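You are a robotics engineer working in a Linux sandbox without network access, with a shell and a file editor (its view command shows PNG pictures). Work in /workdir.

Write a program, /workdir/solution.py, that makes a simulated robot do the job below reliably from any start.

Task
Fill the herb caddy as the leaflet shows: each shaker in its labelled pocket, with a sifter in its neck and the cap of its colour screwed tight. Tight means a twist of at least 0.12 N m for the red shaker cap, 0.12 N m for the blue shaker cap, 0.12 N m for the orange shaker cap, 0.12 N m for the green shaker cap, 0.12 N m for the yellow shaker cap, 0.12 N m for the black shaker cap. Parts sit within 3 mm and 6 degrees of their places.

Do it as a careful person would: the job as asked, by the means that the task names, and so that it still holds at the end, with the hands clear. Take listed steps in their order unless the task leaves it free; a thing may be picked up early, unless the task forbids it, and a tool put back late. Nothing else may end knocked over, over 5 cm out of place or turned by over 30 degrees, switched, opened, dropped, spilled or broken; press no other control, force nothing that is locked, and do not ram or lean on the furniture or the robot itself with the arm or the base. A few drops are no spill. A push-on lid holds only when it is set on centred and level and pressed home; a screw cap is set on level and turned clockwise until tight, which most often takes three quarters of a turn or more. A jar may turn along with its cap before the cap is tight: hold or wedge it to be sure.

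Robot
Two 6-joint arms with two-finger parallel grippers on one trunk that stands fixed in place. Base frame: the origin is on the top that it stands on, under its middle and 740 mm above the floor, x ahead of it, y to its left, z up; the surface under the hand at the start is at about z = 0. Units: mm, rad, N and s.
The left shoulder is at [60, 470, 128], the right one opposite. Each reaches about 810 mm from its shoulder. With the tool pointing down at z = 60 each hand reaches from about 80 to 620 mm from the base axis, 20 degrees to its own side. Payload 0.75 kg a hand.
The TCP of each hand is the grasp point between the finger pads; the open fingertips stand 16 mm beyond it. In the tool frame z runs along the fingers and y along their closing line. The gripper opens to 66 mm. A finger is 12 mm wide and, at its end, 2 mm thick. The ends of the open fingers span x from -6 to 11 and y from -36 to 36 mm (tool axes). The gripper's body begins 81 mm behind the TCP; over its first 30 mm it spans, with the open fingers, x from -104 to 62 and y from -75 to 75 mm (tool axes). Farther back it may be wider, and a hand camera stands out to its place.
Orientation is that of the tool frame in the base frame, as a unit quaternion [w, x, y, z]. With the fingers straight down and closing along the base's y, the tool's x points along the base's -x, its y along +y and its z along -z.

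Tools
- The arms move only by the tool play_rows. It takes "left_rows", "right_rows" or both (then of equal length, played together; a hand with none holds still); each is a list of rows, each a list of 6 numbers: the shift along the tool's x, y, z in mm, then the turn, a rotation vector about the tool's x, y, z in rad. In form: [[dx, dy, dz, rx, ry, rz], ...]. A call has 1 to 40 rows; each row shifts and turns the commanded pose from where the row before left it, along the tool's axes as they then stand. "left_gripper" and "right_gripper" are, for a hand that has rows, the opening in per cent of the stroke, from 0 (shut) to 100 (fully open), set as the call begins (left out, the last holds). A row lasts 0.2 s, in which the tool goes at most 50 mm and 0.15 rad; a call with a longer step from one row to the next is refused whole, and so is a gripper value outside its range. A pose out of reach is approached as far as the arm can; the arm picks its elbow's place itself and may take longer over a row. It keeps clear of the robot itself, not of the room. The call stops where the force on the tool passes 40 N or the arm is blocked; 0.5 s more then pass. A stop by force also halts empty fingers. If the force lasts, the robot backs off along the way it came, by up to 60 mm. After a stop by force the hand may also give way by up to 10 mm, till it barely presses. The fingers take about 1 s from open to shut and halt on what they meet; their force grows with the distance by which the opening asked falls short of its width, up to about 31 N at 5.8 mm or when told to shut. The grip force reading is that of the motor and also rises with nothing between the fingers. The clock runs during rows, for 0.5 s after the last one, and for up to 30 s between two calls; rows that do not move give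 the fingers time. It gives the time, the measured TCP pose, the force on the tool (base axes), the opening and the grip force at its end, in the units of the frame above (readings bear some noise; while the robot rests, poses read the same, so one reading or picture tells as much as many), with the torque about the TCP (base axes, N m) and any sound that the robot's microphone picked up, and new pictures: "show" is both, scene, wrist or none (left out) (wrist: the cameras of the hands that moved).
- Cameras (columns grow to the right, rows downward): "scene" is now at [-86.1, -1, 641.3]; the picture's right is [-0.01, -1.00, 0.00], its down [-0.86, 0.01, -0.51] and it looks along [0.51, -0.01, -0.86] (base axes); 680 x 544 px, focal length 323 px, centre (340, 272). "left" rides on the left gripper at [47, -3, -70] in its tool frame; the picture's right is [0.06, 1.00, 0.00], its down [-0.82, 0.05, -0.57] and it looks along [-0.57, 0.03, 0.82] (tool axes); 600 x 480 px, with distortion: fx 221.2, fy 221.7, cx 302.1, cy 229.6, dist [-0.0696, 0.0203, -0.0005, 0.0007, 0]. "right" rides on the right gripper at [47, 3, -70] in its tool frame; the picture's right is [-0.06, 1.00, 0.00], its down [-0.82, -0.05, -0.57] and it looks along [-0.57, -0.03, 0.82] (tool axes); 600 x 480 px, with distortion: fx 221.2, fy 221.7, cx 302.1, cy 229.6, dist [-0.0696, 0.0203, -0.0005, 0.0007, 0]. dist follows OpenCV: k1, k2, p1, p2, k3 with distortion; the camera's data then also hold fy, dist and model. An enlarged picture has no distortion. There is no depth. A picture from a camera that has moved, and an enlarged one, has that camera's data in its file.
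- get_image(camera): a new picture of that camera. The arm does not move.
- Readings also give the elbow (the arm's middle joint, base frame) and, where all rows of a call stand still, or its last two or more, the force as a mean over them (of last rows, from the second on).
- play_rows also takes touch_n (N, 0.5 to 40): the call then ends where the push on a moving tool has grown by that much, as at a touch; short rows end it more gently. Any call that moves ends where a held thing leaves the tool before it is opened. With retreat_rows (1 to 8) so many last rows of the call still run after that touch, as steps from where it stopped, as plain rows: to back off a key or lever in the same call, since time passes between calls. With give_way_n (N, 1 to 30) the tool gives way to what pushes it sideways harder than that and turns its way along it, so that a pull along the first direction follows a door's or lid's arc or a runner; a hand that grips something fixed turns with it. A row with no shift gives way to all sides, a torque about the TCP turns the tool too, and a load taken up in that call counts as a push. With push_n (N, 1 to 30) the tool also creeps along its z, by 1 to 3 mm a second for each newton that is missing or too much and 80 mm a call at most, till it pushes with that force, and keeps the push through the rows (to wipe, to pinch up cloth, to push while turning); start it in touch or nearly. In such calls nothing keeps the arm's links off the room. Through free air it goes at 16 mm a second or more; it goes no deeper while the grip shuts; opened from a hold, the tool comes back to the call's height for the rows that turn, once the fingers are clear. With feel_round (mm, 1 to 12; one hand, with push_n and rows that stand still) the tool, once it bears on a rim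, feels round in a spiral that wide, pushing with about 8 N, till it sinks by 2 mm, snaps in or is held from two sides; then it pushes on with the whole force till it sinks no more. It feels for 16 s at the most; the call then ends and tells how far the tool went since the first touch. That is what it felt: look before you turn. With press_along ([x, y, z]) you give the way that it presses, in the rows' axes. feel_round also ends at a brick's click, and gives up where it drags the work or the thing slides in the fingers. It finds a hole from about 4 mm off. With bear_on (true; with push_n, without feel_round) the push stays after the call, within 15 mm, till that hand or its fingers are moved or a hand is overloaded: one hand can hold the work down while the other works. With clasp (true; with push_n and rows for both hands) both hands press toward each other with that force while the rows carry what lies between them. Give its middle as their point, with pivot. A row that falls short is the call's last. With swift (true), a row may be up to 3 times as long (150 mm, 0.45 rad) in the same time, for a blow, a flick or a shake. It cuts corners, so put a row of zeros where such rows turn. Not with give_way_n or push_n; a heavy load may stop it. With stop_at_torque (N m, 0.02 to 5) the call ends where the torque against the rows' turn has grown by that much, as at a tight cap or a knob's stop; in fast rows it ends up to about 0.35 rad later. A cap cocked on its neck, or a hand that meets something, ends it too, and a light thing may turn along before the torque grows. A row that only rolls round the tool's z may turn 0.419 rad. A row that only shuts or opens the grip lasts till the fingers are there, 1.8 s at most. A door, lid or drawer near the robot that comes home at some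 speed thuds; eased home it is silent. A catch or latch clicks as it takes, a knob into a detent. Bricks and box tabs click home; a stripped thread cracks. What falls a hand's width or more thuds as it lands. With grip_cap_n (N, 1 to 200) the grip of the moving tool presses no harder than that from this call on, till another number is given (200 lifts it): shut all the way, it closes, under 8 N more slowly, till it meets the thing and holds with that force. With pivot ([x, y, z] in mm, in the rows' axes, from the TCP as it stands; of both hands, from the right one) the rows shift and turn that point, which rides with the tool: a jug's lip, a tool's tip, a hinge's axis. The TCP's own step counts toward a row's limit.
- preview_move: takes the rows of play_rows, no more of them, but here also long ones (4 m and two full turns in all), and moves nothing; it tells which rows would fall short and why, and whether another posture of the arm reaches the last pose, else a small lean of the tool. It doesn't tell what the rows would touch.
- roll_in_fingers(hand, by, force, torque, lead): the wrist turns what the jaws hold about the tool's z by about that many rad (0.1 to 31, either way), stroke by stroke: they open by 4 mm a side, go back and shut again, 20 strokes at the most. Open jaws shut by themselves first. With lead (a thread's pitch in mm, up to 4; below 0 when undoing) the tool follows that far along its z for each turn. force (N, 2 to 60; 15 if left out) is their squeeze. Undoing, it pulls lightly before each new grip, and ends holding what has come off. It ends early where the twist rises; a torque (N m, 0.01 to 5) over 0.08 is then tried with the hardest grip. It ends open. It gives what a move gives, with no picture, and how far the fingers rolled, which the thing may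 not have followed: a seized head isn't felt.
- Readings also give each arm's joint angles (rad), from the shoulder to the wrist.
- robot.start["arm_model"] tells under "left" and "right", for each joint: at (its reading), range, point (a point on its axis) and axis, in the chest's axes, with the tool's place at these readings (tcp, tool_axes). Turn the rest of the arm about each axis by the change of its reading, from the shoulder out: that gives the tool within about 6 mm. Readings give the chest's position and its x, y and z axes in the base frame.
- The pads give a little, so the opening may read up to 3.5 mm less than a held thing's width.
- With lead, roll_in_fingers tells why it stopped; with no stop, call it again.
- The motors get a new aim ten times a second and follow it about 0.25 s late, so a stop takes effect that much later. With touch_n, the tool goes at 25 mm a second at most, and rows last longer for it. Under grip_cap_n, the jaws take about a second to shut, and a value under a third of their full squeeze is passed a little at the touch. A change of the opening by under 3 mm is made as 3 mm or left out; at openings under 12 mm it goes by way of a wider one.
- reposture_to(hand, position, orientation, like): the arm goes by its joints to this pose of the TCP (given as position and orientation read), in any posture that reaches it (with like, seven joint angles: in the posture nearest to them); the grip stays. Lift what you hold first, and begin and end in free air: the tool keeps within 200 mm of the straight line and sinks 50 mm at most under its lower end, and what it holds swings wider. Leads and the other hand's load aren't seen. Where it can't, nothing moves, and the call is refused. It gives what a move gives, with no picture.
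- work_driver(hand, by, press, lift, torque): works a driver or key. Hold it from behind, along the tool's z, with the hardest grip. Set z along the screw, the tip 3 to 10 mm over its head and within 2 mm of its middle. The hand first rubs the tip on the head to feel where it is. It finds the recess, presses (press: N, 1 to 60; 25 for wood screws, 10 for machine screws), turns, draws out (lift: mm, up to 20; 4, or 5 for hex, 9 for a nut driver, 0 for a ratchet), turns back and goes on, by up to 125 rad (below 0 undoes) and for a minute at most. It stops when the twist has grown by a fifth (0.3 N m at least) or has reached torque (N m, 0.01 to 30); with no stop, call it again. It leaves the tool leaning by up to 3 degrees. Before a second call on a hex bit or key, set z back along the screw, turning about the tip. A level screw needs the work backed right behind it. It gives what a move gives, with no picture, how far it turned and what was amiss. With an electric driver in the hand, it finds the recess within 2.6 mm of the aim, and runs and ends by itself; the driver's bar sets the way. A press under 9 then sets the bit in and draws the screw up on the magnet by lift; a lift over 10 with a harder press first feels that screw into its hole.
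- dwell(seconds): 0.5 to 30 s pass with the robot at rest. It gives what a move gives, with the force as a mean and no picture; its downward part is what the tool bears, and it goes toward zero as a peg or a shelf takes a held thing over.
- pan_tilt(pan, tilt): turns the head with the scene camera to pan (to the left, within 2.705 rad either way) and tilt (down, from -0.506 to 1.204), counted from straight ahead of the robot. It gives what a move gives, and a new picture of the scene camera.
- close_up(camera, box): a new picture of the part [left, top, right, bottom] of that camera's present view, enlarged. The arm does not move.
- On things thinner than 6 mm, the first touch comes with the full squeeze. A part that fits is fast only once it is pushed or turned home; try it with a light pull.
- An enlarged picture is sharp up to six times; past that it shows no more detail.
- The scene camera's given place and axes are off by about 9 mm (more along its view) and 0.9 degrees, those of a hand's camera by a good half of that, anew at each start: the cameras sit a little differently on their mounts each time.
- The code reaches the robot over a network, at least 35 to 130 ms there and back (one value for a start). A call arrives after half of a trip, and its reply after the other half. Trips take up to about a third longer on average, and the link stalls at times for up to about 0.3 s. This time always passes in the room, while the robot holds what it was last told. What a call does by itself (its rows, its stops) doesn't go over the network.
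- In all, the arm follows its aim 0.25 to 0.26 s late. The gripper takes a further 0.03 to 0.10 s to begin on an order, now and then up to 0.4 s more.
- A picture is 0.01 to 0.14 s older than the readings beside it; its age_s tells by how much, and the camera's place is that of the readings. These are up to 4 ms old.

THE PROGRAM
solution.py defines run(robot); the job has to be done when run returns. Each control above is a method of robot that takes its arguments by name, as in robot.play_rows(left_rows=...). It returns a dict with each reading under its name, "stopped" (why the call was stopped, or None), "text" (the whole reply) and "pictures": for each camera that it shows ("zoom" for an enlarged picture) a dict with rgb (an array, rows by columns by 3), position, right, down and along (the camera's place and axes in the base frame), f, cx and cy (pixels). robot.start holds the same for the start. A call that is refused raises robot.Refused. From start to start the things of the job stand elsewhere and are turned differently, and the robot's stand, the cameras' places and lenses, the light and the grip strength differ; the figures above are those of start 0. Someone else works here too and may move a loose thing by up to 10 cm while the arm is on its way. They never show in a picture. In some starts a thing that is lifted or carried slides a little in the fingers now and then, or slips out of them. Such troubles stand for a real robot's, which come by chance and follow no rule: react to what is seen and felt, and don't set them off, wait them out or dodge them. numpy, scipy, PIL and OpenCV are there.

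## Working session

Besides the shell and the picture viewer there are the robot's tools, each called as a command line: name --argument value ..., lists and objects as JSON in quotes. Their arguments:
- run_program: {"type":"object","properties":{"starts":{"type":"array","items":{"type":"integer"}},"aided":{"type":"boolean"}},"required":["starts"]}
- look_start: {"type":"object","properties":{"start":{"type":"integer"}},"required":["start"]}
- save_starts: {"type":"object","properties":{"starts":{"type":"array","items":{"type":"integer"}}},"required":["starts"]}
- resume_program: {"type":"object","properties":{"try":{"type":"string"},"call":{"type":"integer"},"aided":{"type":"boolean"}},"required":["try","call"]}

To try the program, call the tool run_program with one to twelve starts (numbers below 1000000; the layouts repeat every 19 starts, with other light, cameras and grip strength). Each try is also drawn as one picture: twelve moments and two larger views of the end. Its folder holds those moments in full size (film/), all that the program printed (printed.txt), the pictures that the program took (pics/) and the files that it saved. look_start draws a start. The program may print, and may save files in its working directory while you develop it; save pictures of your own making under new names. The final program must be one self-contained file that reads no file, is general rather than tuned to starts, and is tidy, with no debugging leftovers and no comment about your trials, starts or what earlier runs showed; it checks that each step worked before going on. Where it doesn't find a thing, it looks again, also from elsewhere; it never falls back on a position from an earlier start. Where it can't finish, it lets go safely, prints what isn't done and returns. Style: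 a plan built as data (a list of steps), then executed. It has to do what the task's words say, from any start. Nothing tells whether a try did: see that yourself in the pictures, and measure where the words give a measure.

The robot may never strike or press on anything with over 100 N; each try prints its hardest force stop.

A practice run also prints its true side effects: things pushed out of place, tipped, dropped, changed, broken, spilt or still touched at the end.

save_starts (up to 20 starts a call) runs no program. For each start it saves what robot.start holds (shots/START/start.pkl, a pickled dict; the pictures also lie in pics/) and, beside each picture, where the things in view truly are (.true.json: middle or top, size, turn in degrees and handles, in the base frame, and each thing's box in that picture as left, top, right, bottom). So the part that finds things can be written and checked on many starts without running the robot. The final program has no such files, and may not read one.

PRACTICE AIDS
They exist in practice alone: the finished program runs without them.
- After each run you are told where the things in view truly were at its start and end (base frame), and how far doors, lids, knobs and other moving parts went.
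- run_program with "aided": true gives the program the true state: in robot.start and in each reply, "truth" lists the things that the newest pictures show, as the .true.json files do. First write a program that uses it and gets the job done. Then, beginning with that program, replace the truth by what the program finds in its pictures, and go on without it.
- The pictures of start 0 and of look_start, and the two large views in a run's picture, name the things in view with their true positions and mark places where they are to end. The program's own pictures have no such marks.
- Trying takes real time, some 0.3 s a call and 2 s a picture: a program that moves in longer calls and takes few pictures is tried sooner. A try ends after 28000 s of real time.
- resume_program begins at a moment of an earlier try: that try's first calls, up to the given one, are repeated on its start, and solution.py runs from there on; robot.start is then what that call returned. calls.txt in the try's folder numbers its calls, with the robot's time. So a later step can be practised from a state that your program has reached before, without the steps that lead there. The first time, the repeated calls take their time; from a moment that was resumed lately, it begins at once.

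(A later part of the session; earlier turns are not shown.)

```bash
cd /workdir; ls; wc -l src/*.py dev/*.py; cat src/p1_geometry.py
```

```text
__pycache__
all_true.txt
dev
pics
runs
shots
solution.py
src
start0
  136 src/p1_geometry.py
  420 src/p2_vision.py
  299 src/p3_arm.py
  173 src/p4_bench.py
  123 src/p5_work.py
   25 dev/a1.py
   22 dev/a2.py
   18 dev/a3.py
   26 dev/a4.py
   10 dev/a5.py
   22 dev/a6.py
   21 dev/a7.py
   26 dev/a8.py
   46 dev/e1.py
   16 dev/e2.py
   35 dev/e3.py
   18 dev/e4.py
   26 dev/e5.py
   42 dev/head.py
   14 dev/mont.py
   28 dev/ol.py
    9 dev/sub.py
   14 dev/t1.py
   10 dev/t2.py
   11 dev/t3.py
   20 dev/t4.py
   15 dev/t5.py
   41 dev/t6.py
   22 dev/t7.py
   11 dev/t8.py
   68 dev/v0.py
   61 dev/x0.py
 1828 total
"""Fills the herb caddy as its leaflet shows: shakers, then sifters, then caps.

Lengths are in mm and angles in rad.  A pose is a 4 x 4 matrix.  The world frame is the
base frame as the scene camera sees it; both arms are calibrated to it on the caddy's labels.
"""
import copy
from collections import namedtuple

import cv2
import numpy as np
from scipy.optimize import least_squares
from scipy.spatial.transform import Rotation

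# ------------------------------------------------------------------ the things

# The leaflet's view from above: each pocket's middle in the caddy's frame.
POCKETS = {"green": (-76, 48), "red": (0, 48), "orange": (76, 48),
           "yellow": (-76, -34), "black": (0, -34), "blue": (76, -34)}
CADDY_HALF, CADDY_TOP, POCKET_FLOOR = np.array([120.0, 85.0]), 34.0, 12.0
LABEL_HALF, LABEL_SHIFT = np.array([28.0, 8.0]), np.array([0.0, -38.0])
SHAKER_HALF, SHAKER_TOP, SHAKER_CORNER, BAND = 21.15, 74.0, 7.2, (26.4, 52.4)
HERB_HALF, HERB_CORNER, HERB_TOP = 18.6, 7.5, 55.4
SIFTER_RADIUS, SIFTER_TOP, SIFTER_PLUG = 18.0, 14.0, 6.0
HOLE_RADIUS, HOLE_RING = 2.0, 8.5
CAP_RADIUS, CAP_TOP = 21.8, 22.4
TRAY_FLOOR = 4.0


class Trouble(Exception):
    """A step cannot be finished."""


# ------------------------------------------------------------------ geometry

UP = np.array([0.0, 0.0, 1.0])
DOWN = np.diag([-1.0, 1.0, -1.0])


def turn(vector):
    return Rotation.from_rotvec(vector).as_matrix()


def turn_of(rotation):
    return Rotation.from_matrix(rotation).as_rotvec()


def pose(rotation=None, place=(0, 0, 0)):
    T = np.eye(4)
    if rotation is not None:
        T[:3, :3] = rotation
    T[:3, 3] = place
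    return T


def inverse(T):
    return pose(T[:3, :3].T, -T[:3, :3].T @ T[:3, 3])


def carried(T, points):
    return np.asarray(points, float) @ T[:3, :3].T + T[:3, 3]


def nudge(step):
    """The pose given by a shift and a rotation vector."""
    return pose(turn(step[3:]), step[:3])


def nudge_of(T):
    return np.r_[T[:3, 3], turn_of(T[:3, :3])]


def shifted(T, by):
    return pose(None, by) @ T


def raised(T, z):
    """The same pose, at this height at least."""
    return shifted(T, max(z - T[2, 3], 0) * UP)


def way_between(T, target):
    """The shift and the turn, in world axes, that lead from one pose to another."""
    return np.r_[target[:3, 3] - T[:3, 3], turn_of(target[:3, :3] @ T[:3, :3].T)]


def standing(place, yaw=0.0):
    """The pose of an upright thing whose foot is at this place."""
    return pose(turn(yaw * UP), place)


def pointing_down(place, yaw):
    """A vertical tool pose; its camera looks along the heading yaw."""
    return pose(turn(yaw * UP) @ DOWN, place)


def yaw_of(T):
    """The heading of a thing, or of a tool that points down."""
    return float(np.arctan2(-T[0, 1], T[1, 1]))


def tilt_of(T):
    return float(np.arccos(np.clip(abs(T[2, 2]), 0, 1)))


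def wrapped(angle, period=2 * np.pi):
    return (angle + period / 2) % period - period / 2


def heading(angle):
    """Level unit vectors for one angle or for many."""
    angle = np.asarray(angle, float)
    return np.stack([np.cos(angle), np.sin(angle), 0 * angle], -1)


def bearing(vector):
    return float(np.arctan2(vector[1], vector[0]))


def apart(a, b):
    """The level distance between two places."""
    return float(np.hypot(a[0] - b[0], a[1] - b[1]))


def at_height(flat, z):
    flat = np.asarray(flat, float)[..., :2]
    return np.concatenate([flat, np.full(flat.shape[:-1] + (1,), z)], -1)


def grid(xs, ys):
    return np.stack(np.meshgrid(xs, ys, indexing="ij"), -1).astype(float)


def ramp(value, low, high):
    return np.clip((value - low) / (high - low), 0, 1)
```

```bash
cd /workdir; cat src/p2_vision.py
```

```text
# ------------------------------------------------------------------ pictures

TABLE_RGB = np.array([200.0, 175.0, 135.0])
# hue, its tolerance, least saturation
TINTS = {"red": (0, 10, 0.42), "orange": (25, 7, 0.58), "yellow": (51, 7, 0.55),
         "green": (128, 26, 0.25), "blue": (218, 16, 0.42)}


def hsv_of(rgb):
    flat = np.ascontiguousarray(rgb, np.float32).reshape(1, -1, 3) / 255
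    return np.moveaxis(cv2.cvtColor(flat, cv2.COLOR_RGB2HSV).reshape(np.shape(rgb)), -1, 0)


def likeness(kind, rgb):
    """How much each colour is of a kind, from 0 to 1."""
    if kind.startswith("not "):
        return 1 - likeness(kind[4:], rgb)
    hue, saturation, value = hsv_of(rgb)

    def near(middle, tolerance):
        return ramp(-np.abs(wrapped(hue - middle, 360)), -1.6 * tolerance, -0.8 * tolerance)

    if kind == "black":
        return ramp(-value, -0.5, -0.4) * ramp(-saturation * value, -0.13, -0.09)
    if kind == "white":
        return ramp(-saturation, -0.25, -0.15) * ramp(value, 0.45, 0.6)
    if kind == "wood":
        return (near(38, 11) * ramp(saturation, 0.13, 0.2) * ramp(-saturation, -0.72, -0.62)
                * ramp(value, 0.25, 0.35))
    middle, tolerance, least = TINTS[kind]
    return near(middle, tolerance) * ramp(saturation, least - 0.05, least + 0.08) * ramp(value, 0.1, 0.16)


def meeting(inner, outer, within, beyond):
    """How well the colours on the two sides of an edge are of the kinds expected there."""
    if inner in ("dark", "bright"):
        rise = np.log((beyond.mean(-1) + 8) / (within.mean(-1) + 8))
        return ramp(rise if inner == "dark" else -rise, 0.05, 0.3)
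    return likeness(inner, within) * likeness(outer, beyond)


def balance_of(rgb):
    """The gains that give the wood in a picture its standard colour; None if little wood shows."""
    some = rgb[::4, ::4].astype(np.float32)
    hue, saturation, value = hsv_of(some)
    wood = (hue > 20) & (hue < 70) & (saturation > 0.1) & (saturation < 0.55) & (value > 0.3)
    return TABLE_RGB / np.median(some[wood], 0) if wood.mean() > 0.06 else None


def camera_pose(picture):
    u, _, v = np.linalg.svd(np.array([picture["right"], picture["down"], picture["along"]], float).T)
    return pose(u @ v, picture["position"])


class View:
    """A colour-balanced picture, its camera's pose, and a mask of what is known to be in the way."""

    def __init__(self, picture, camera, gains):
        self.image = np.asarray(picture["rgb"], np.float32) * np.asarray(gains, np.float32)
        self.focal = np.array([picture["f"], picture.get("fy", picture["f"])], float)
        self.centre = np.array([picture["cx"], picture["cy"]], float) - 0.5
        self.distortion = picture.get("dist")
        self.camera = camera
        self.size = np.array(self.image.shape[1::-1])
        self.clear = np.ones(self.image.shape[:2], np.float32)
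        self.maps = {}

    def pixels_of(self, local):
        """Pixels of points given in the camera's frame."""
        flat = local[..., :2] / np.maximum(local[..., 2:], 1.0)
        if self.distortion is not None:
            k1, k2, p1, p2, k3 = self.distortion
            x, y = np.moveaxis(np.clip(flat, -4, 4), -1, 0)
            r2 = np.minimum(x * x + y * y, 4.5)
            k = 1 + r2 * (k1 + r2 * (k2 + r2 * k3))
            flat = np.stack([x * k + 2 * p1 * x * y + p2 * (r2 + 2 * x * x),
                             y * k + p1 * (r2 + 2 * y * y) + 2 * p2 * x * y], -1)
        return np.clip(flat * self.focal + self.centre, -20000, 20000)

    def pixels(self, points):
        return self.pixels_of(carried(inverse(self.camera), points))

    def sample(self, pixels, image=None):
        image = self.image if image is None else image
        flat = pixels.reshape(-1, 2).astype(np.float32)
        rows = np.vstack([flat, np.zeros((512 - len(flat) % 512, 2), np.float32)]).reshape(-1, 512, 2)
        values = cv2.remap(image, rows, None, cv2.INTER_LINEAR, borderMode=cv2.BORDER_CONSTANT)
        return values.reshape((-1,) + image.shape[2:])[:len(flat)].reshape(pixels.shape[:-1] + image.shape[2:])

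    def share(self, kind, points):
        """How much the picture shows this kind of colour at each point."""
        if kind not in self.maps:
            self.maps[kind] = likeness(kind, cv2.GaussianBlur(self.image, (0, 0), 0.7)).astype(np.float32)
        pixels = self.pixels(points)
        return self.sample(pixels, self.maps[kind]) * self.sample(pixels, self.clear)

    def shows(self, points):
        return self.sample(self.pixels(points), self.clear) > 0.99

    def without(self, bodies):
        """The same view with convex bodies, each given by points, masked."""
        view = copy.copy(self)
        view.clear = self.clear.copy()
        for points in bodies:
            local = carried(inverse(self.camera), points)
            if local[:, 2].min() > 3:
                hull = cv2.convexHull(np.round(self.pixels_of(local)).astype(np.int32))
                cv2.fillConvexPoly(view.clear, hull, 0)
                cv2.polylines(view.clear, [hull], True, 0, 5)
        return view

    def box_round(self, points):
        """The part of the picture that holds these points, as close_up takes it."""
        pixels = self.pixels(points).reshape(-1, 2)
        low, high = np.clip(pixels.min(0), 0, self.size - 20), np.clip(pixels.max(0), 20, self.size)
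        return [int(low[0]), int(low[1]), int(np.ceil(high[0])), int(np.ceil(high[1]))]


# ------------------------------------------------------------------ outlines

# Points on an edge, its direction there, a direction to its outer side, the colours on both sides.
Edge = namedtuple("Edge", "points along out inner outer")


def circle(radius, z, count=40):
    out = heading(np.arange(count) * 2 * np.pi / count)
    return radius * out + z * UP, out


def rounded_square(half, corner, z):
    """Points round a square with round corners, and their outward normals."""
    straight = half - corner
    bend = heading(np.radians([15, 35, 55, 75]))
    side = np.array([[half, y, 0] for y in np.linspace(-straight, straight, 11)])
    points = np.vstack([side, [straight, straight, 0] + corner * bend])
    out = np.vstack([np.tile([1.0, 0, 0], (len(side), 1)), bend])
    quarters = [turn(k * np.pi / 2 * UP).T for k in range(4)]
    return np.vstack([points @ q for q in quarters]) + z * UP, np.vstack([out @ q for q in quarters])


def facing(points, out, eye):
    """The cosine between a wall's normal and the way to the eye."""
    way = eye - points
    return np.sum(out * way, 1) / np.linalg.norm(way, axis=1)


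def flanks(points, out, eye, heights, inner, outer):
    """The two upright edges along which a wall of this cross-section ends for the eye."""
    across = np.cross(UP, eye) / max(np.hypot(*eye[:2]), 1e-6)
    way = points[:, :2] - eye[:2]
    angle = np.arctan2(way @ across[:2], way @ -eye[:2] / max(np.hypot(*eye[:2]), 1e-6))
    if np.ptp(angle) > 2.2:
        return []
    ends = [angle.argmin(), angle.argmax()]
    return [Edge(at_height(points[i], 0) + np.outer(heights, UP), np.tile(UP, (len(heights), 1)),
                 np.tile(out[i], (len(heights), 1)), inner, outer) for i in ends]


def caddy_outline(eye, colour=None):
    edges = []
    for name, pocket in POCKETS.items():
        rim = ([(x, s * LABEL_HALF[1], 0, s) for s in (-1, 1) for x in np.linspace(-26, 26, 14)]
               + [(s * LABEL_HALF[0], y, s, 0) for s in (-1, 1) for y in np.linspace(-6, 6, 6)])
        rim = np.array(rim, float)
        out = at_height(rim[:, 2:], 0)
        edges.append(Edge(at_height(rim[:, :2] + pocket + LABEL_SHIFT, CADDY_TOP),
                          np.cross(UP, out), out, name, "wood"))
    return edges


def shaker_outline(eye, colour):
    """The band's edges where it faces the eye, its rim where its dark inside shows, and the herbs' top."""
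    sides = ("dark", "bright") if colour == "black" else (colour, "not " + colour)
    points, out = rounded_square(SHAKER_HALF, SHAKER_CORNER, 0)
    along = np.cross(UP, out)
    edges = flanks(points, out, eye, np.linspace(BAND[0] + 3, BAND[1] - 3, 8), *sides)
    for z, way in zip(BAND, (-UP, UP)):
        seen = facing(points + z * UP, out, eye) > 0.1
        edges.append(Edge(points[seen] + z * UP, along[seen], np.tile(way, (seen.sum(), 1)), *sides))
    seen = np.abs(facing(points + BAND[1] * UP, out, eye) + 0.14) < 0.14
    edges.append(Edge(points[seen] + BAND[1] * UP, along[seen], out[seen], "dark", "bright"))
    points, out = rounded_square(HERB_HALF, HERB_CORNER, HERB_TOP)
    seen = facing(points, out, eye) > -0.25
    return edges + [Edge(points[seen], along[seen], out[seen], "bright", "dark")]


def sifter_outline(eye, colour=None):
    points, out = circle(HOLE_RADIUS, SIFTER_TOP, 10)
    holes = np.vstack([np.zeros(3), circle(HOLE_RING, 0, 6)[0]])
    out = np.tile(out, (len(holes), 1))
    return [Edge((holes[:, None] + points).reshape(-1, 3), np.cross(UP, out), out, "dark", "bright")]


def cap_outline(eye, colour):
    points, out = circle(CAP_RADIUS, 0, 72)
    edges = flanks(points, out, eye, np.linspace(3, CAP_TOP - 3, 8), colour, "not " + colour)
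    for z, side in ((0.0, 1), (CAP_TOP - 0.5, -1)):
        seen = side * facing(points + z * UP, out, eye) > 0.02
        edges.append(Edge(points[seen] + z * UP, np.cross(UP, out[seen]), out[seen], colour, "not " + colour))
    return edges


Kind = namedtuple("Kind", "outline top width symmetry")
KINDS = {"caddy": Kind(caddy_outline, CADDY_TOP, 2 * CADDY_HALF[0], 2 * np.pi),
         "shaker": Kind(shaker_outline, SHAKER_TOP, 2 * SHAKER_HALF, np.pi / 2),
         "sifter": Kind(sifter_outline, SIFTER_TOP, 2 * SIFTER_RADIUS, np.pi / 3),
         "cap": Kind(cap_outline, CAP_TOP, 2 * CAP_RADIUS, None)}


def body_of(kind):
    """Points that span a thing, in its own frame."""
    if kind == "caddy":
        return np.vstack([at_height(grid([-1, 1], [-1, 1]).reshape(-1, 2) * CADDY_HALF, z) for z in (0, CADDY_TOP)])
    if kind == "shaker":
        return np.vstack([rounded_square(SHAKER_HALF, SHAKER_CORNER, z)[0] for z in (0, 64)]
                         + [circle(18, SHAKER_TOP, 16)[0]])
    return np.vstack([circle(KINDS[kind].width / 2, z, 24)[0] for z in (0, KINDS[kind].top)])


# ------------------------------------------------------------------ fitting an outline

# seen: the share of the edge points in view that were found; count: how many that is;
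# firmness: the information that the picture gave on a nudge of the pose.
Fit = namedtuple("Fit", "pose seen count firmness")


def trace(view, T, edge, reach):
    """Looks across an edge, `reach` mm to each side, for where its two colours meet."""
    points = carried(T, edge.points)
    here = view.pixels(points)
    along = view.pixels(points + 0.1 * edge.along @ T[:3, :3].T) - here
    normal = along[:, ::-1] * [1, -1] / (np.linalg.norm(along, axis=1, keepdims=True) + 1e-9)
    normal *= np.sign(np.sum(normal * (view.pixels(points + 0.1 * edge.out @ T[:3, :3].T) - here), 1))[:, None]
    scale = view.focal[0] / max(np.mean(carried(inverse(view.camera), points)[:, 2]), 20.0)
    span = max(reach * scale, 1.5)
    step = max(0.5, span / 24)
    side = int(np.ceil(max(1.5, 0.45 * scale) / step))
    half = int(np.ceil(span / step))
    offsets = step * np.arange(-half - side - 2, half + side + 3)
    across = here[:, None] + offsets[None, :, None] * normal[:, None]
    colours, clear = view.sample(across), view.sample(across, view.clear) > 0.99
    change = np.linalg.norm(np.gradient(colours, axis=1), axis=2)
    at = np.arange(side + 2, len(offsets) - side - 2)
    merit = (meeting(edge.inner, edge.outer, colours[:, at - side], colours[:, at + side])
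             * clear[:, at - side] * clear[:, at + side]
             * (change[:, at] >= change[:, at - 1]) * (change[:, at] >= change[:, at + 1]))
    jump = np.linalg.norm(colours[:, at + side] - colours[:, at - side], axis=2)
    score = merit * np.minimum(jump, 50) * (1 - 0.5 * (offsets[at] / (span + step)) ** 2)
    best, rows = score.argmax(1), np.arange(len(points))
    peak = at[best][:, None] + np.arange(-2, 3)
    weight = change[rows[:, None], peak] ** 2 + 1e-6
    offset = np.sum(weight * offsets[peak], 1) / weight.sum(1)
    found = (merit[rows, best] > 0.25) & (jump[rows, best] > 10)
    middle = len(offsets) // 2
    visible = clear[:, middle - side] & clear[:, middle + side]
    return here + offset[:, None] * normal, normal, found, visible, np.full(len(points), scale)


def fit_outline(view, kind, colour, guess, doubt, reaches):
    """Fits a thing's pose to its edges, looking for them ever nearer to where they are expected.

    doubt gives how far the pose may lie from the guess, as a nudge in the thing's own frame.
    """
    T, prior = guess, np.diag(1 / np.asarray(doubt, float) ** 2)
    for reach in reaches:
        edges = KINDS[kind].outline(carried(inverse(T), view.camera[:3, 3]), colour)
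        traces = [(edge.points,) + trace(view, T, edge, reach) for edge in edges if len(edge.points)]
        points, target, normal, found, visible, scale = (np.concatenate(part) for part in zip(*traces))
        if found.sum() < 8:
            return Fit(guess, 0.0, 0, np.zeros((6, 6)))

        def misses(at):
            return np.sum((target - view.pixels(carried(at, points))) * normal, 1)

        for _ in range(3):
            miss = misses(T)
            steps = np.diag([0.02] * 3 + [0.0004] * 3)
            slope = np.stack([(miss - misses(T @ nudge(step))) / step.sum() for step in steps], 1)
            noise = np.maximum(0.4, 0.12 * scale)
            spread = max(1.0, 1.2 * np.median(np.abs(miss / noise)[found]))
            weight = found / (1 + (miss / noise / spread / 2.5) ** 2) ** 2 / (noise * spread) ** 2
            weight *= min(1.0, 40 / found.sum())
            firmness = slope.T @ (slope * weight[:, None])
            pull = prior @ nudge_of(inverse(guess) @ T)
            T = T @ nudge(np.linalg.solve(firmness + prior, slope.T @ (weight * miss) - pull))
    good = found & (np.abs(misses(T)) < np.maximum(0.9, 0.45 * scale))
    return Fit(T, good.sum() / max(visible.sum(), good.sum(), 1), int(good.sum()), firmness)


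# ------------------------------------------------------------------ finding things

def peaks(score, places, least, spacing, most):
    """The indices of the best scores that lie at least `spacing` apart."""
    order = np.argsort(-score, axis=None)[:4000]
    order = order[score.ravel()[order] > least]
    flat, chosen = places.reshape(-1, places.shape[-1]), []
    while len(order) and len(chosen) < most:
        chosen.append(order[0])
        order = order[np.hypot(*(flat[order, :2] - flat[order[0], :2]).T) > spacing]
    return chosen


def spot_caddy(view, colour, low, high, foot):
    """Rough poses of the caddy: where labels of the right colours lie in bare wood."""
    cell, border = 2, 70
    places = grid(np.arange(low[0] - cell * border, high[0] + cell * border, cell),
                  np.arange(low[1] - cell * border, high[1] + cell * border, cell))
    maps = {kind: cv2.blur(view.share(kind, at_height(places, foot + CADDY_TOP)), (3, 3)) for kind in (*POCKETS, "wood")}
    inner = places[border:-border, border:-border]

    def layer(kind, offset):
        i, j = border + np.round(offset / cell).astype(int)
        return maps[kind][i:i + inner.shape[0], j:j + inner.shape[1]]

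    yaws = np.radians(np.arange(0, 360, 4))
    scores = []
    for yaw in yaws:
        rotation, score = turn(yaw * UP)[:2, :2], 0
        for name, pocket in POCKETS.items():
            for x in (-22, 0, 22):
                middle = pocket + LABEL_SHIFT + [x, 0]
                ink = sum(layer(name, rotation @ (middle + [0, y])) for y in (-5, 5))
                wood = np.minimum(*(layer("wood", rotation @ (middle + [0, y])) for y in (-11, 11)))
                score = score + ink * (0.2 + wood)
        scores.append(score)
    best, score = np.argmax(scores, 0), np.max(scores, 0)
    return [standing(at_height(inner.reshape(-1, 2)[i], foot), yaws[best.ravel()[i]])
            for i in peaks(score, inner, max(2.0, 0.6 * score.max()), 30, 3)]


def spot_shaker(view, colour, low, high, foot):
    """Rough poses of a shaker: where its band shows on the faces that are turned to the camera."""
    places = at_height(grid(np.arange(low[0], high[0], 3), np.arange(low[1], high[1], 3)).reshape(-1, 2), foot)
    way = view.camera[:3, 3] - places
    front = places + SHAKER_HALF * heading(np.arctan2(way[:, 1], way[:, 0]))
    places = places[sum(view.share(colour, front + z * UP) for z in (BAND[0] + 4, BAND[1] - 4)) > 1]
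    if not len(places):
        return []
    yaws = np.radians(np.arange(0, 90, 10))
    points, out = (part[::2] for part in rounded_square(SHAKER_HALF, SHAKER_CORNER, 0))
    herbs = 0.5 if colour == "black" else -1
    layers = ((BAND[0] - 4, herbs), (BAND[0] + 3, 1), (BAND[1] - 3, 1), (BAND[1] + 5, herbs))
    scores = []
    for yaw in yaws:
        ring, normal = (part @ turn(yaw * UP).T for part in (points, out))
        wall = places[:, None] + ring
        way = view.camera[:3, 3] - wall - np.mean(BAND) * UP
        slant = np.sum(way * normal, 2) / np.linalg.norm(way, axis=2)
        front, behind = ramp(slant, 0.05, 0.4), slant < 0.1
        band = sum(weight * view.share(colour, wall + z * UP) for z, weight in layers)
        beyond = 1 - view.share("not " + colour, wall + 4 * normal + BAND[1] * UP)
        scores.append(np.sum(band * front, 1) / (front.sum(1) + 1) / (2 + max(2 * herbs, 0))
                      - np.sum(beyond * behind, 1) / (behind.sum(1) + 1))
    best, score = np.argmax(scores, 0), np.max(scores, 0)
    return [standing(places[i], yaws[best[i]]) for i in peaks(score, places, 0.2, 6, 8)]


def spot_sifter(view, colour, low, high, foot):
    """Rough poses of sifters: where the pattern of holes shows in white."""
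    cell, half = 0.7, 17
    places = grid(np.arange(low[0] - 12, high[0] + 12, cell), np.arange(low[1] - 12, high[1] + 12, cell))
    points = at_height(places, foot + SIFTER_TOP)
    grey = cv2.GaussianBlur(view.sample(view.pixels(points)).mean(-1), (0, 0), 0.8)
    patch = grid(*[cell * np.arange(-half, half + 1)] * 2)
    yaws = np.radians(np.arange(0, 60, 7.5))
    scores = []
    for yaw in yaws:
        holes = np.vstack([np.zeros(3), HOLE_RING * heading(yaw + np.arange(6) * np.pi / 3)])[:, :2]
        pattern = ramp(np.linalg.norm(patch[:, :, None] - holes, axis=3).min(2), 1.0, 3.2)
        scores.append(cv2.matchTemplate(grey, pattern.astype(np.float32), cv2.TM_CCOEFF_NORMED))
    inner = np.s_[half:-half, half:-half]
    white = cv2.blur(view.share("white", points), (2 * half, 2 * half))[inner]
    best, score = np.argmax(scores, 0), np.max(scores, 0) * ramp(white, 0.3, 0.55)
    return [standing(at_height(places[inner].reshape(-1, 2)[i], foot), yaws[best.ravel()[i]])
            for i in peaks(score, places[inner], 0.5, 25, 12)]


def spot_cap(view, colour, low, high, foot):
    """Rough poses of a cap: where a disc of its colour ends on the side away from the camera."""
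    places = at_height(grid(np.arange(low[0], high[0], 2), np.arange(low[1], high[1], 2)).reshape(-1, 2), foot)
    places = places[view.share(colour, places + CAP_TOP * UP) > 0.5]
    if not len(places):
        return []
    disc = np.vstack([circle(18, CAP_TOP, 16)[0], circle(9, CAP_TOP, 6)[0]])
    away = places - view.camera[:3, 3]
    beyond = 26 * heading(np.arctan2(away[:, 1], away[:, 0])[:, None] + np.radians(np.arange(-100, 101, 20)))
    score = (view.share(colour, places[:, None] + disc).mean(1)
             - view.share(colour, places[:, None] + beyond + CAP_TOP * UP).mean(1))
    return [standing(places[i]) for i in peaks(score, places, 0.5, 25, 4)]


SPOTTERS = {"caddy": spot_caddy, "shaker": spot_shaker, "sifter": spot_sifter, "cap": spot_cap}
LEAST_SEEN = {"caddy": 0.45, "shaker": 0.48, "sifter": 0.6, "cap": 0.45}


def find(view, kind, colour, low, high, doubt, foot=2.0, guess=None):
    """Fits of the things of this kind that stand between two corners, the clearest first.

    A guess is tried as well, and gives the height and the tilt that the fits are drawn to.
    """
    reaches = (1.5, 1.2, 1, 0.8) if kind == "sifter" else (5, 4, 3, 2, 1.2, 0.8)
    roughs = SPOTTERS[kind](view, colour, low, high, foot)
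    if guess is not None:
        roughs = [guess] + [like(guess, rough, KINDS[kind].symmetry) for rough in roughs]
    fits = [fit_outline(view, kind, colour, rough, doubt, reaches) for rough in roughs]
    return sorted((fit for fit in fits if fit.seen >= LEAST_SEEN[kind] and fit.count >= 20),
                  key=lambda fit: -fit.seen * np.sqrt(fit.count))


def like(guess, rough, symmetry):
    """The guess, moved to a rough place and turned to the nearest match of its heading."""
    twist = wrapped(yaw_of(rough) - yaw_of(guess), symmetry) if symmetry else 0.0
    return pose(guess[:3, :3] @ turn(twist * UP), at_height(rough[:3, 3], guess[2, 3]))


def find_near(view, kind, colour, guess, within, doubt):
    """The clearest fit of a thing that is thought to be within some mm of a pose, or None."""
    place = guess[:3, 3]
    fits = find(view, kind, colour, place[:2] - within, place[:2] + within, doubt, place[2], guess)
    return fits[0] if fits else None
```

```bash
cd /workdir; cat src/p3_arm.py
```

```text
# ------------------------------------------------------------------ the arms

JOINTS = [0, 1, 3, 4, 5, 6]
DEAD_BAND = np.array([2.5, 13.0, 5.5, 3.0, 3.5, 3.0]) / 1000
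USUAL_LAG = np.array([0.0, -16.0, -7.0, 0.0, 0.0, 0.0]) / 1000
SCATTER = np.array([1.2, 2.0, 3.0, 2.0, 2.5, 2.0]) / 1000
STRAIGHT_ELBOW, WRIST_TO_TCP, FULL_REACH, FULL_ROLL = 0.3, 200.0, 590.0, 2.8
STROKE, TIP = 66.0, 16.0
STILL = [0.0] * 6
SIGHT = np.array([-0.25, 0.0, 0.97])
# What an arm's readings may be off by: joint offsets, sag of shoulder and elbow with reach,
# a shift of the arm's foot, and a nudge of the camera on its mount.
ERROR_SIZES = np.array([0.03] * 6 + [0.015] * 2 + [12, 12, 6] + [4] * 3 + [0.008] * 3)


def fingers(opening):
    """Convex pieces that cover both fingers as the hand's camera sees them, in the tool's frame."""
    pieces = ([(8.5, 0, 16), (8.5, 2.5, 16), (-2, 0, 16), (9, 23, -18), (-42, 14, -52)],
              [(9, 23, -18), (9, 110, -22), (-42, 14, -52), (-29, 13, -67), (9, 110, -67)])
    return [(np.array(piece) + [0, opening / 2, 0]) * [1, side, 1] for piece in pieces for side in (-1, 1)]


def hand(opening):
    """Points on the outside of the fingers and of the gripper's body, in the tool's frame."""
    profile = ((-3, 9, 2.5, 16), (-7, 9, 7, 8), (-12, 9, 12, 0), (-25, 9, 23, -18), (-30, 9, 45, -24))
    half = [(x, opening / 2 + y, z) for back, front, y, z in profile for x in (back, front)]
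    half += [(62, 15, -60), (25, 75, -81), (-25, 75, -81), (-70, 30, -81), (-104, 25, -81), (-104, 0, -81)]
    return np.vstack([np.array(half) * [1, side, 1] for side in (-1, 1)])


def read_pose(reply, side):
    w, x, y, z = reply[side + "_orientation"]
    return pose(Rotation.from_quat([x, y, z, w]).as_matrix(), reply[side + "_position"])


class Chain:
    """An arm's kinematics, both as the motors read them and as they truly are."""

    def __init__(self, start, side):
        model = {key: np.array(value) for key, value in start["arm_model"][side].items()}
        chest = pose(np.array(start["chest axes"], float).T, start["chest position"])
        self.zero, self.limits = model["at"][JOINTS], model["range"][JOINTS]
        self.limits[2, 0] = STRAIGHT_ELBOW
        self.points = carried(chest, model["point"][JOINTS])
        self.axes = model["axis"][JOINTS] @ chest[:3, :3].T
        self.axes /= np.linalg.norm(self.axes, axis=1, keepdims=True)
        self.home = chest @ pose(turn(turn_of(model["tool_axes"].T)), model["tcp"])
        self.shoulder = self.points[1]
        self.mount = inverse(read_pose(start, side)) @ camera_pose(start["pictures"][side])
        self.errors = np.zeros(len(ERROR_SIZES))

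    def forward(self, joints):
        """The tool's pose as it would be read, and its Jacobian."""
        T, points, axes = np.eye(4), [], []
        for rotation, point, axis in zip(turn(self.axes * (joints - self.zero)[:, None]), self.points, self.axes):
            points.append(carried(T, point))
            axes.append(T[:3, :3] @ axis)
            T = T @ pose(rotation, point - rotation @ point)
        T = T @ self.home
        return T, np.hstack([np.cross(axes, T[:3, 3] - points), axes]).T

    def backward(self, target, joints):
        """The joints, nearest to the given ones, at which this pose would be read."""
        for _ in range(40):
            T, jacobian = self.forward(joints)
            step = np.linalg.lstsq(jacobian, way_between(T, target), rcond=None)[0]
            joints = np.clip(joints + step * min(1, 0.3 / (np.abs(step).max() + 1e-12)), *self.limits.T)
            if np.abs(step).max() < 1e-5:
                break
        return joints

    def offsets(self, place):
        reach = apart(place, self.shoulder) / 450 - 1
        return self.errors[:6] + reach * np.r_[0, self.errors[6:8], 0, 0, 0]

    def true_pose(self, joints):
        place = self.forward(joints + self.errors[:6])[0][:3, 3] + self.errors[8:11]
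        return shifted(self.forward(joints + self.offsets(place))[0], self.errors[8:11])

    def joints_for(self, target, near):
        offsets = self.offsets(target[:3, 3])
        return self.backward(shifted(target, -self.errors[8:11]), near + offsets) - offsets

    def camera(self):
        """The hand camera's pose in the tool's frame."""
        return self.mount @ nudge(self.errors[11:])

    def fit_errors(self, sightings, caddy):
        """Fits the errors to sightings of the caddy: (joints, its pose for the camera, firmness).

        Returns the worst miss that is left, in standard deviations.
        """
        slack = np.diag([0.25] * 3 + [0.0012] * 3) ** 2
        weights = [np.linalg.cholesky(np.linalg.inv(np.linalg.inv(firmness) + slack)).T for *_, firmness in sightings]

        def misses(scaled):
            self.errors = scaled * ERROR_SIZES
            view = self.camera()
            return np.concatenate([scaled] + [weight @ nudge_of(inverse(caddy) @ self.true_pose(joints) @ view @ seen)
                                              for weight, (joints, seen, _) in zip(weights, sightings)])

        best = least_squares(misses, self.errors / ERROR_SIZES, ftol=1e-4)
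        return float(np.abs(misses(best.x)).max())

    def looking_at(self, point, distance, roll, lean=(0, 0)):
        """A tool pose within reach from which the camera sees this point clear of the fingers."""
        azimuth = bearing(np.asarray(point) - self.shoulder)
        for outward in np.arange(lean[0], 0.9, 0.01):
            rotation = turn(azimuth * UP) @ turn([lean[1], -outward, 0]) @ turn(roll * UP) @ DOWN
            target = pose(rotation, point - rotation @ (self.mount[:3, 3] + distance * SIGHT))
            if self.stretch(target) <= FULL_REACH - 15:
                return target
        raise Trouble("that place cannot be looked at")

    def stretch(self, target):
        """How far the wrist is from the shoulder when the tool has this pose."""
        wrist = target[:3, 3] - WRIST_TO_TCP * target[:3, 2]
        return float(np.linalg.norm(wrist - self.shoulder - self.errors[8:11]))

    def within_reach(self, target):
        """The pose itself, or with the tool leant outward as little as it takes to reach it."""
        axis = np.cross(heading(bearing(target[:3, 3] - self.shoulder)), UP)
        for lean in np.arange(0, 0.7, 0.005):
            leant = pose(turn(lean * axis) @ target[:3, :3], target[:3, 3])
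            if self.stretch(leant) <= FULL_REACH:
                return leant
        raise Trouble("that place is out of reach")

    def polar(self, T):
        """A pose as azimuth, radius, height, two tilts and roll: good numbers to interpolate."""
        azimuth = bearing(T[:3, 3] - self.shoulder)
        local = turn(-azimuth * UP) @ T[:3, :3]
        axis = np.cross(-UP, local[:, 2])
        tilt = axis * tilt_of(T) / max(np.linalg.norm(axis), 1e-9)
        return np.array([azimuth, apart(T[:3, 3], self.shoulder), T[2, 3], *tilt[:2], yaw_of(turn(-tilt) @ local)])

    def from_polar(self, numbers):
        azimuth, radius, z, *tilt, roll = numbers
        return pose(turn(azimuth * UP) @ turn([*tilt, 0]) @ turn(roll * UP) @ DOWN,
                    at_height(self.shoulder + radius * heading(azimuth), z))

    def roll_for(self, place, yaw):
        return wrapped(yaw - bearing(np.asarray(place) - self.shoulder))


class Arm:
    """Moves one hand to true poses, making up for the dead band of each joint."""

    def __init__(self, robot, side):
        self.robot, self.side = robot, side
        self.chain = Chain(robot.start, side)
        self.take(robot.start)
        self.aim = self.joints.copy()
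        self.lag = USUAL_LAG.copy()
        self.lost = True
        self.held = None
        self.gains = np.ones(3)
        self.lens = View(robot.start["pictures"][side], np.eye(4), self.gains)

    def take(self, reply):
        """Keeps a reply's readings."""
        self.joints = self.chain.backward(read_pose(reply, self.side), np.array(reply[self.side + "_joint angles"])[JOINTS])
        self.opening = reply[self.side + "_opening"]
        self.moment = np.array(reply[self.side + "_moment"])
        self.reply = reply
        return reply

    @property
    def tool(self):
        return self.chain.true_pose(self.joints)

    def look(self, points=None):
        """A picture of the hand's camera with the fingers masked; given points, a close-up of them."""
        if points is None:
            picture = self.robot.get_image(camera=self.side)["pictures"][self.side]
            gains = balance_of(picture["rgb"])
            self.gains = self.gains if gains is None else gains
        else:
            self.lens.camera = self.tool @ self.chain.camera()
            picture = self.robot.close_up(camera=self.side, box=self.lens.box_round(points))["pictures"]["zoom"]
        self.joints = self.chain.backward(camera_pose(picture) @ inverse(self.chain.mount), self.joints)
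        view = View(picture, self.tool @ self.chain.camera(), self.gains)
        return view.without(carried(self.tool, piece) for piece in fingers(self.opening))

    def rows(self, rows, opening=None, **options):
        options[self.side + "_rows"] = [[float(value) for value in row] for row in rows]
        if opening is not None:
            options[self.side + "_gripper"] = float(np.clip(100 * opening / STROKE, 0, 100))
        return self.take(self.robot.play_rows(**options))

    def grip(self, opening):
        self.rows([STILL], opening)

    def let_feel(self, reply):
        """Takes the reply of a call in which the robot chose its own aim."""
        self.take(reply)
        self.aim, self.lost = self.joints + self.lag, True
        return reply

    def regain_aim(self):
        """Sets the commanded pose anew, after it has been changed by the robot; needs free air."""
        aim = self.joints + self.lag
        T = self.chain.forward(aim)[0]
        x, y, z, w = Rotation.from_matrix(T[:3, :3]).as_quat()
        self.take(self.robot.reposture_to(hand=self.side, position=T[:3, 3].tolist(), orientation=[w, x, y, z],
                                          like=np.insert(aim, 2, 0).tolist()))
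        self.aim, self.lost = aim, False

    def command(self, aims, opening=None):
        """Leads the commanded joints through these aims; False if the robot stopped on the way."""
        rows = []
        for aim in aims:
            count = 1
            while True:
                poses = [self.chain.forward(joints)[0] for joints in np.linspace(self.aim, aim, count + 1)]
                steps = np.array([nudge_of(inverse(a) @ b) for a, b in zip(poses, poses[1:])])
                if (np.linalg.norm(steps.reshape(-1, 2, 3), axis=2) < [49, 0.148]).all():
                    break
                count += 1
            rows.extend(steps)
            self.aim = aim
        rows.append(STILL)
        for first in range(0, len(rows), 40):
            if self.rows(rows[first:first + 40], opening)["stopped"]:
                self.let_feel(self.reply)
                return False
        return True

    def follow(self, path, opening=None, free=True):
        """Goes through joint values, each joint led by its lag and, while it moves, by its dead band."""
        aims, last, way = [], self.joints, np.zeros(6)
        for joints in path:
            moves = np.abs(joints - last) > 0.0008
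            way = np.where(moves, np.sign(joints - last), way)
            last = np.where(moves, joints, last)
            aims.append(last + self.lag + way * DEAD_BAND)
        done = self.command(aims, opening)
        if done and free:
            self.lag += np.abs(way) * np.clip(0.4 * (last - self.joints), -0.02, 0.02)
        return done

    def path_through(self, targets, speed):
        """Joint values, one a row, for an eased move round the shoulder through these poses."""
        chain = self.chain
        keys = np.array([chain.polar(T) for T in [self.tool, *targets]])
        change = np.abs(np.diff(keys, axis=0))
        length = np.maximum(np.linalg.norm(change[:, :3] * [keys[:, 1].max(), 1, 1], axis=1) / speed,
                            (change[:, 0] + np.linalg.norm(change[:, 3:], axis=1)) / 0.14)
        path, joints = [], self.joints
        for first, last, rows in zip(keys, keys[1:], length):
            count = int(np.ceil(1.3 * rows + 1e-6))
            shares = np.arange(1, count + 1) / count
            for share in shares - 0.045 * np.sin(2 * np.pi * shares):
                joints = chain.joints_for(chain.within_reach(chain.from_polar(first + share * (last - first))), joints)
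                path.append(joints)
        return path

    def move(self, *targets, speed=45.0, opening=None, free=True):
        """Goes through these poses, at `speed` mm a row at most."""
        if not self.follow(self.path_through(targets, speed), opening, free) and free:
            raise Trouble(f"the {self.side} arm was stopped: {self.reply['stopped']}")

    def travel(self, target, height, opening=None):
        """Goes to a pose by way of a safe height."""
        here = self.tool
        if self.lost:
            self.move(raised(here, height), free=False)
            self.regain_aim()
            here = self.tool
        over = [raised(T, height) for T in (here, target) if T[2, 3] < height - 3]
        near = apart(here[:3, 3], target[:3, 3]) < 12 and abs(wrapped(yaw_of(here) - yaw_of(target))) < 0.3
        self.move(*([] if near else over), target, opening=opening)

    def settle(self, target, point=(0, 0, 0), level=0.8, upright=1.2, tries=7):
        """Small moves of few joints, till a point of the tool is at its place in the target pose."""
        weights = 1 / np.array([level, level, upright, 0.017, 0.017, 0.025])
        for left in range(tries, -1, -1):
            tool = self.tool
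            miss = weights * way_between(tool @ pose(None, point), target @ pose(None, point))
            if max(np.hypot(*miss[:2]), np.hypot(*miss[3:5]), *np.abs(miss[[2, 5]])) < 1:
                return True
            if left:
                jacobian = self.chain.forward(self.joints)[1]
                jacobian[:3] += np.cross(jacobian[3:].T, tool[:3, :3] @ np.asarray(point, float)).T
                self.follow([self.joints + surest_step(jacobian * weights[:, None], miss)])
        return False


def surest_step(jacobian, miss):
    """The joint step that mends a miss best, given that each joint that moves stops a little off."""
    best, least = None, np.inf
    for count in range(1, 64):
        used = np.array([count >> i & 1 for i in range(6)], bool)
        step = np.zeros(6)
        step[used] = np.linalg.lstsq(jacobian[:, used], miss, rcond=None)[0]
        cost = np.sum((jacobian @ step - miss) ** 2) + np.sum((jacobian * used * SCATTER) ** 2)
        if cost < least:
            best, least = step, cost
    return best
```

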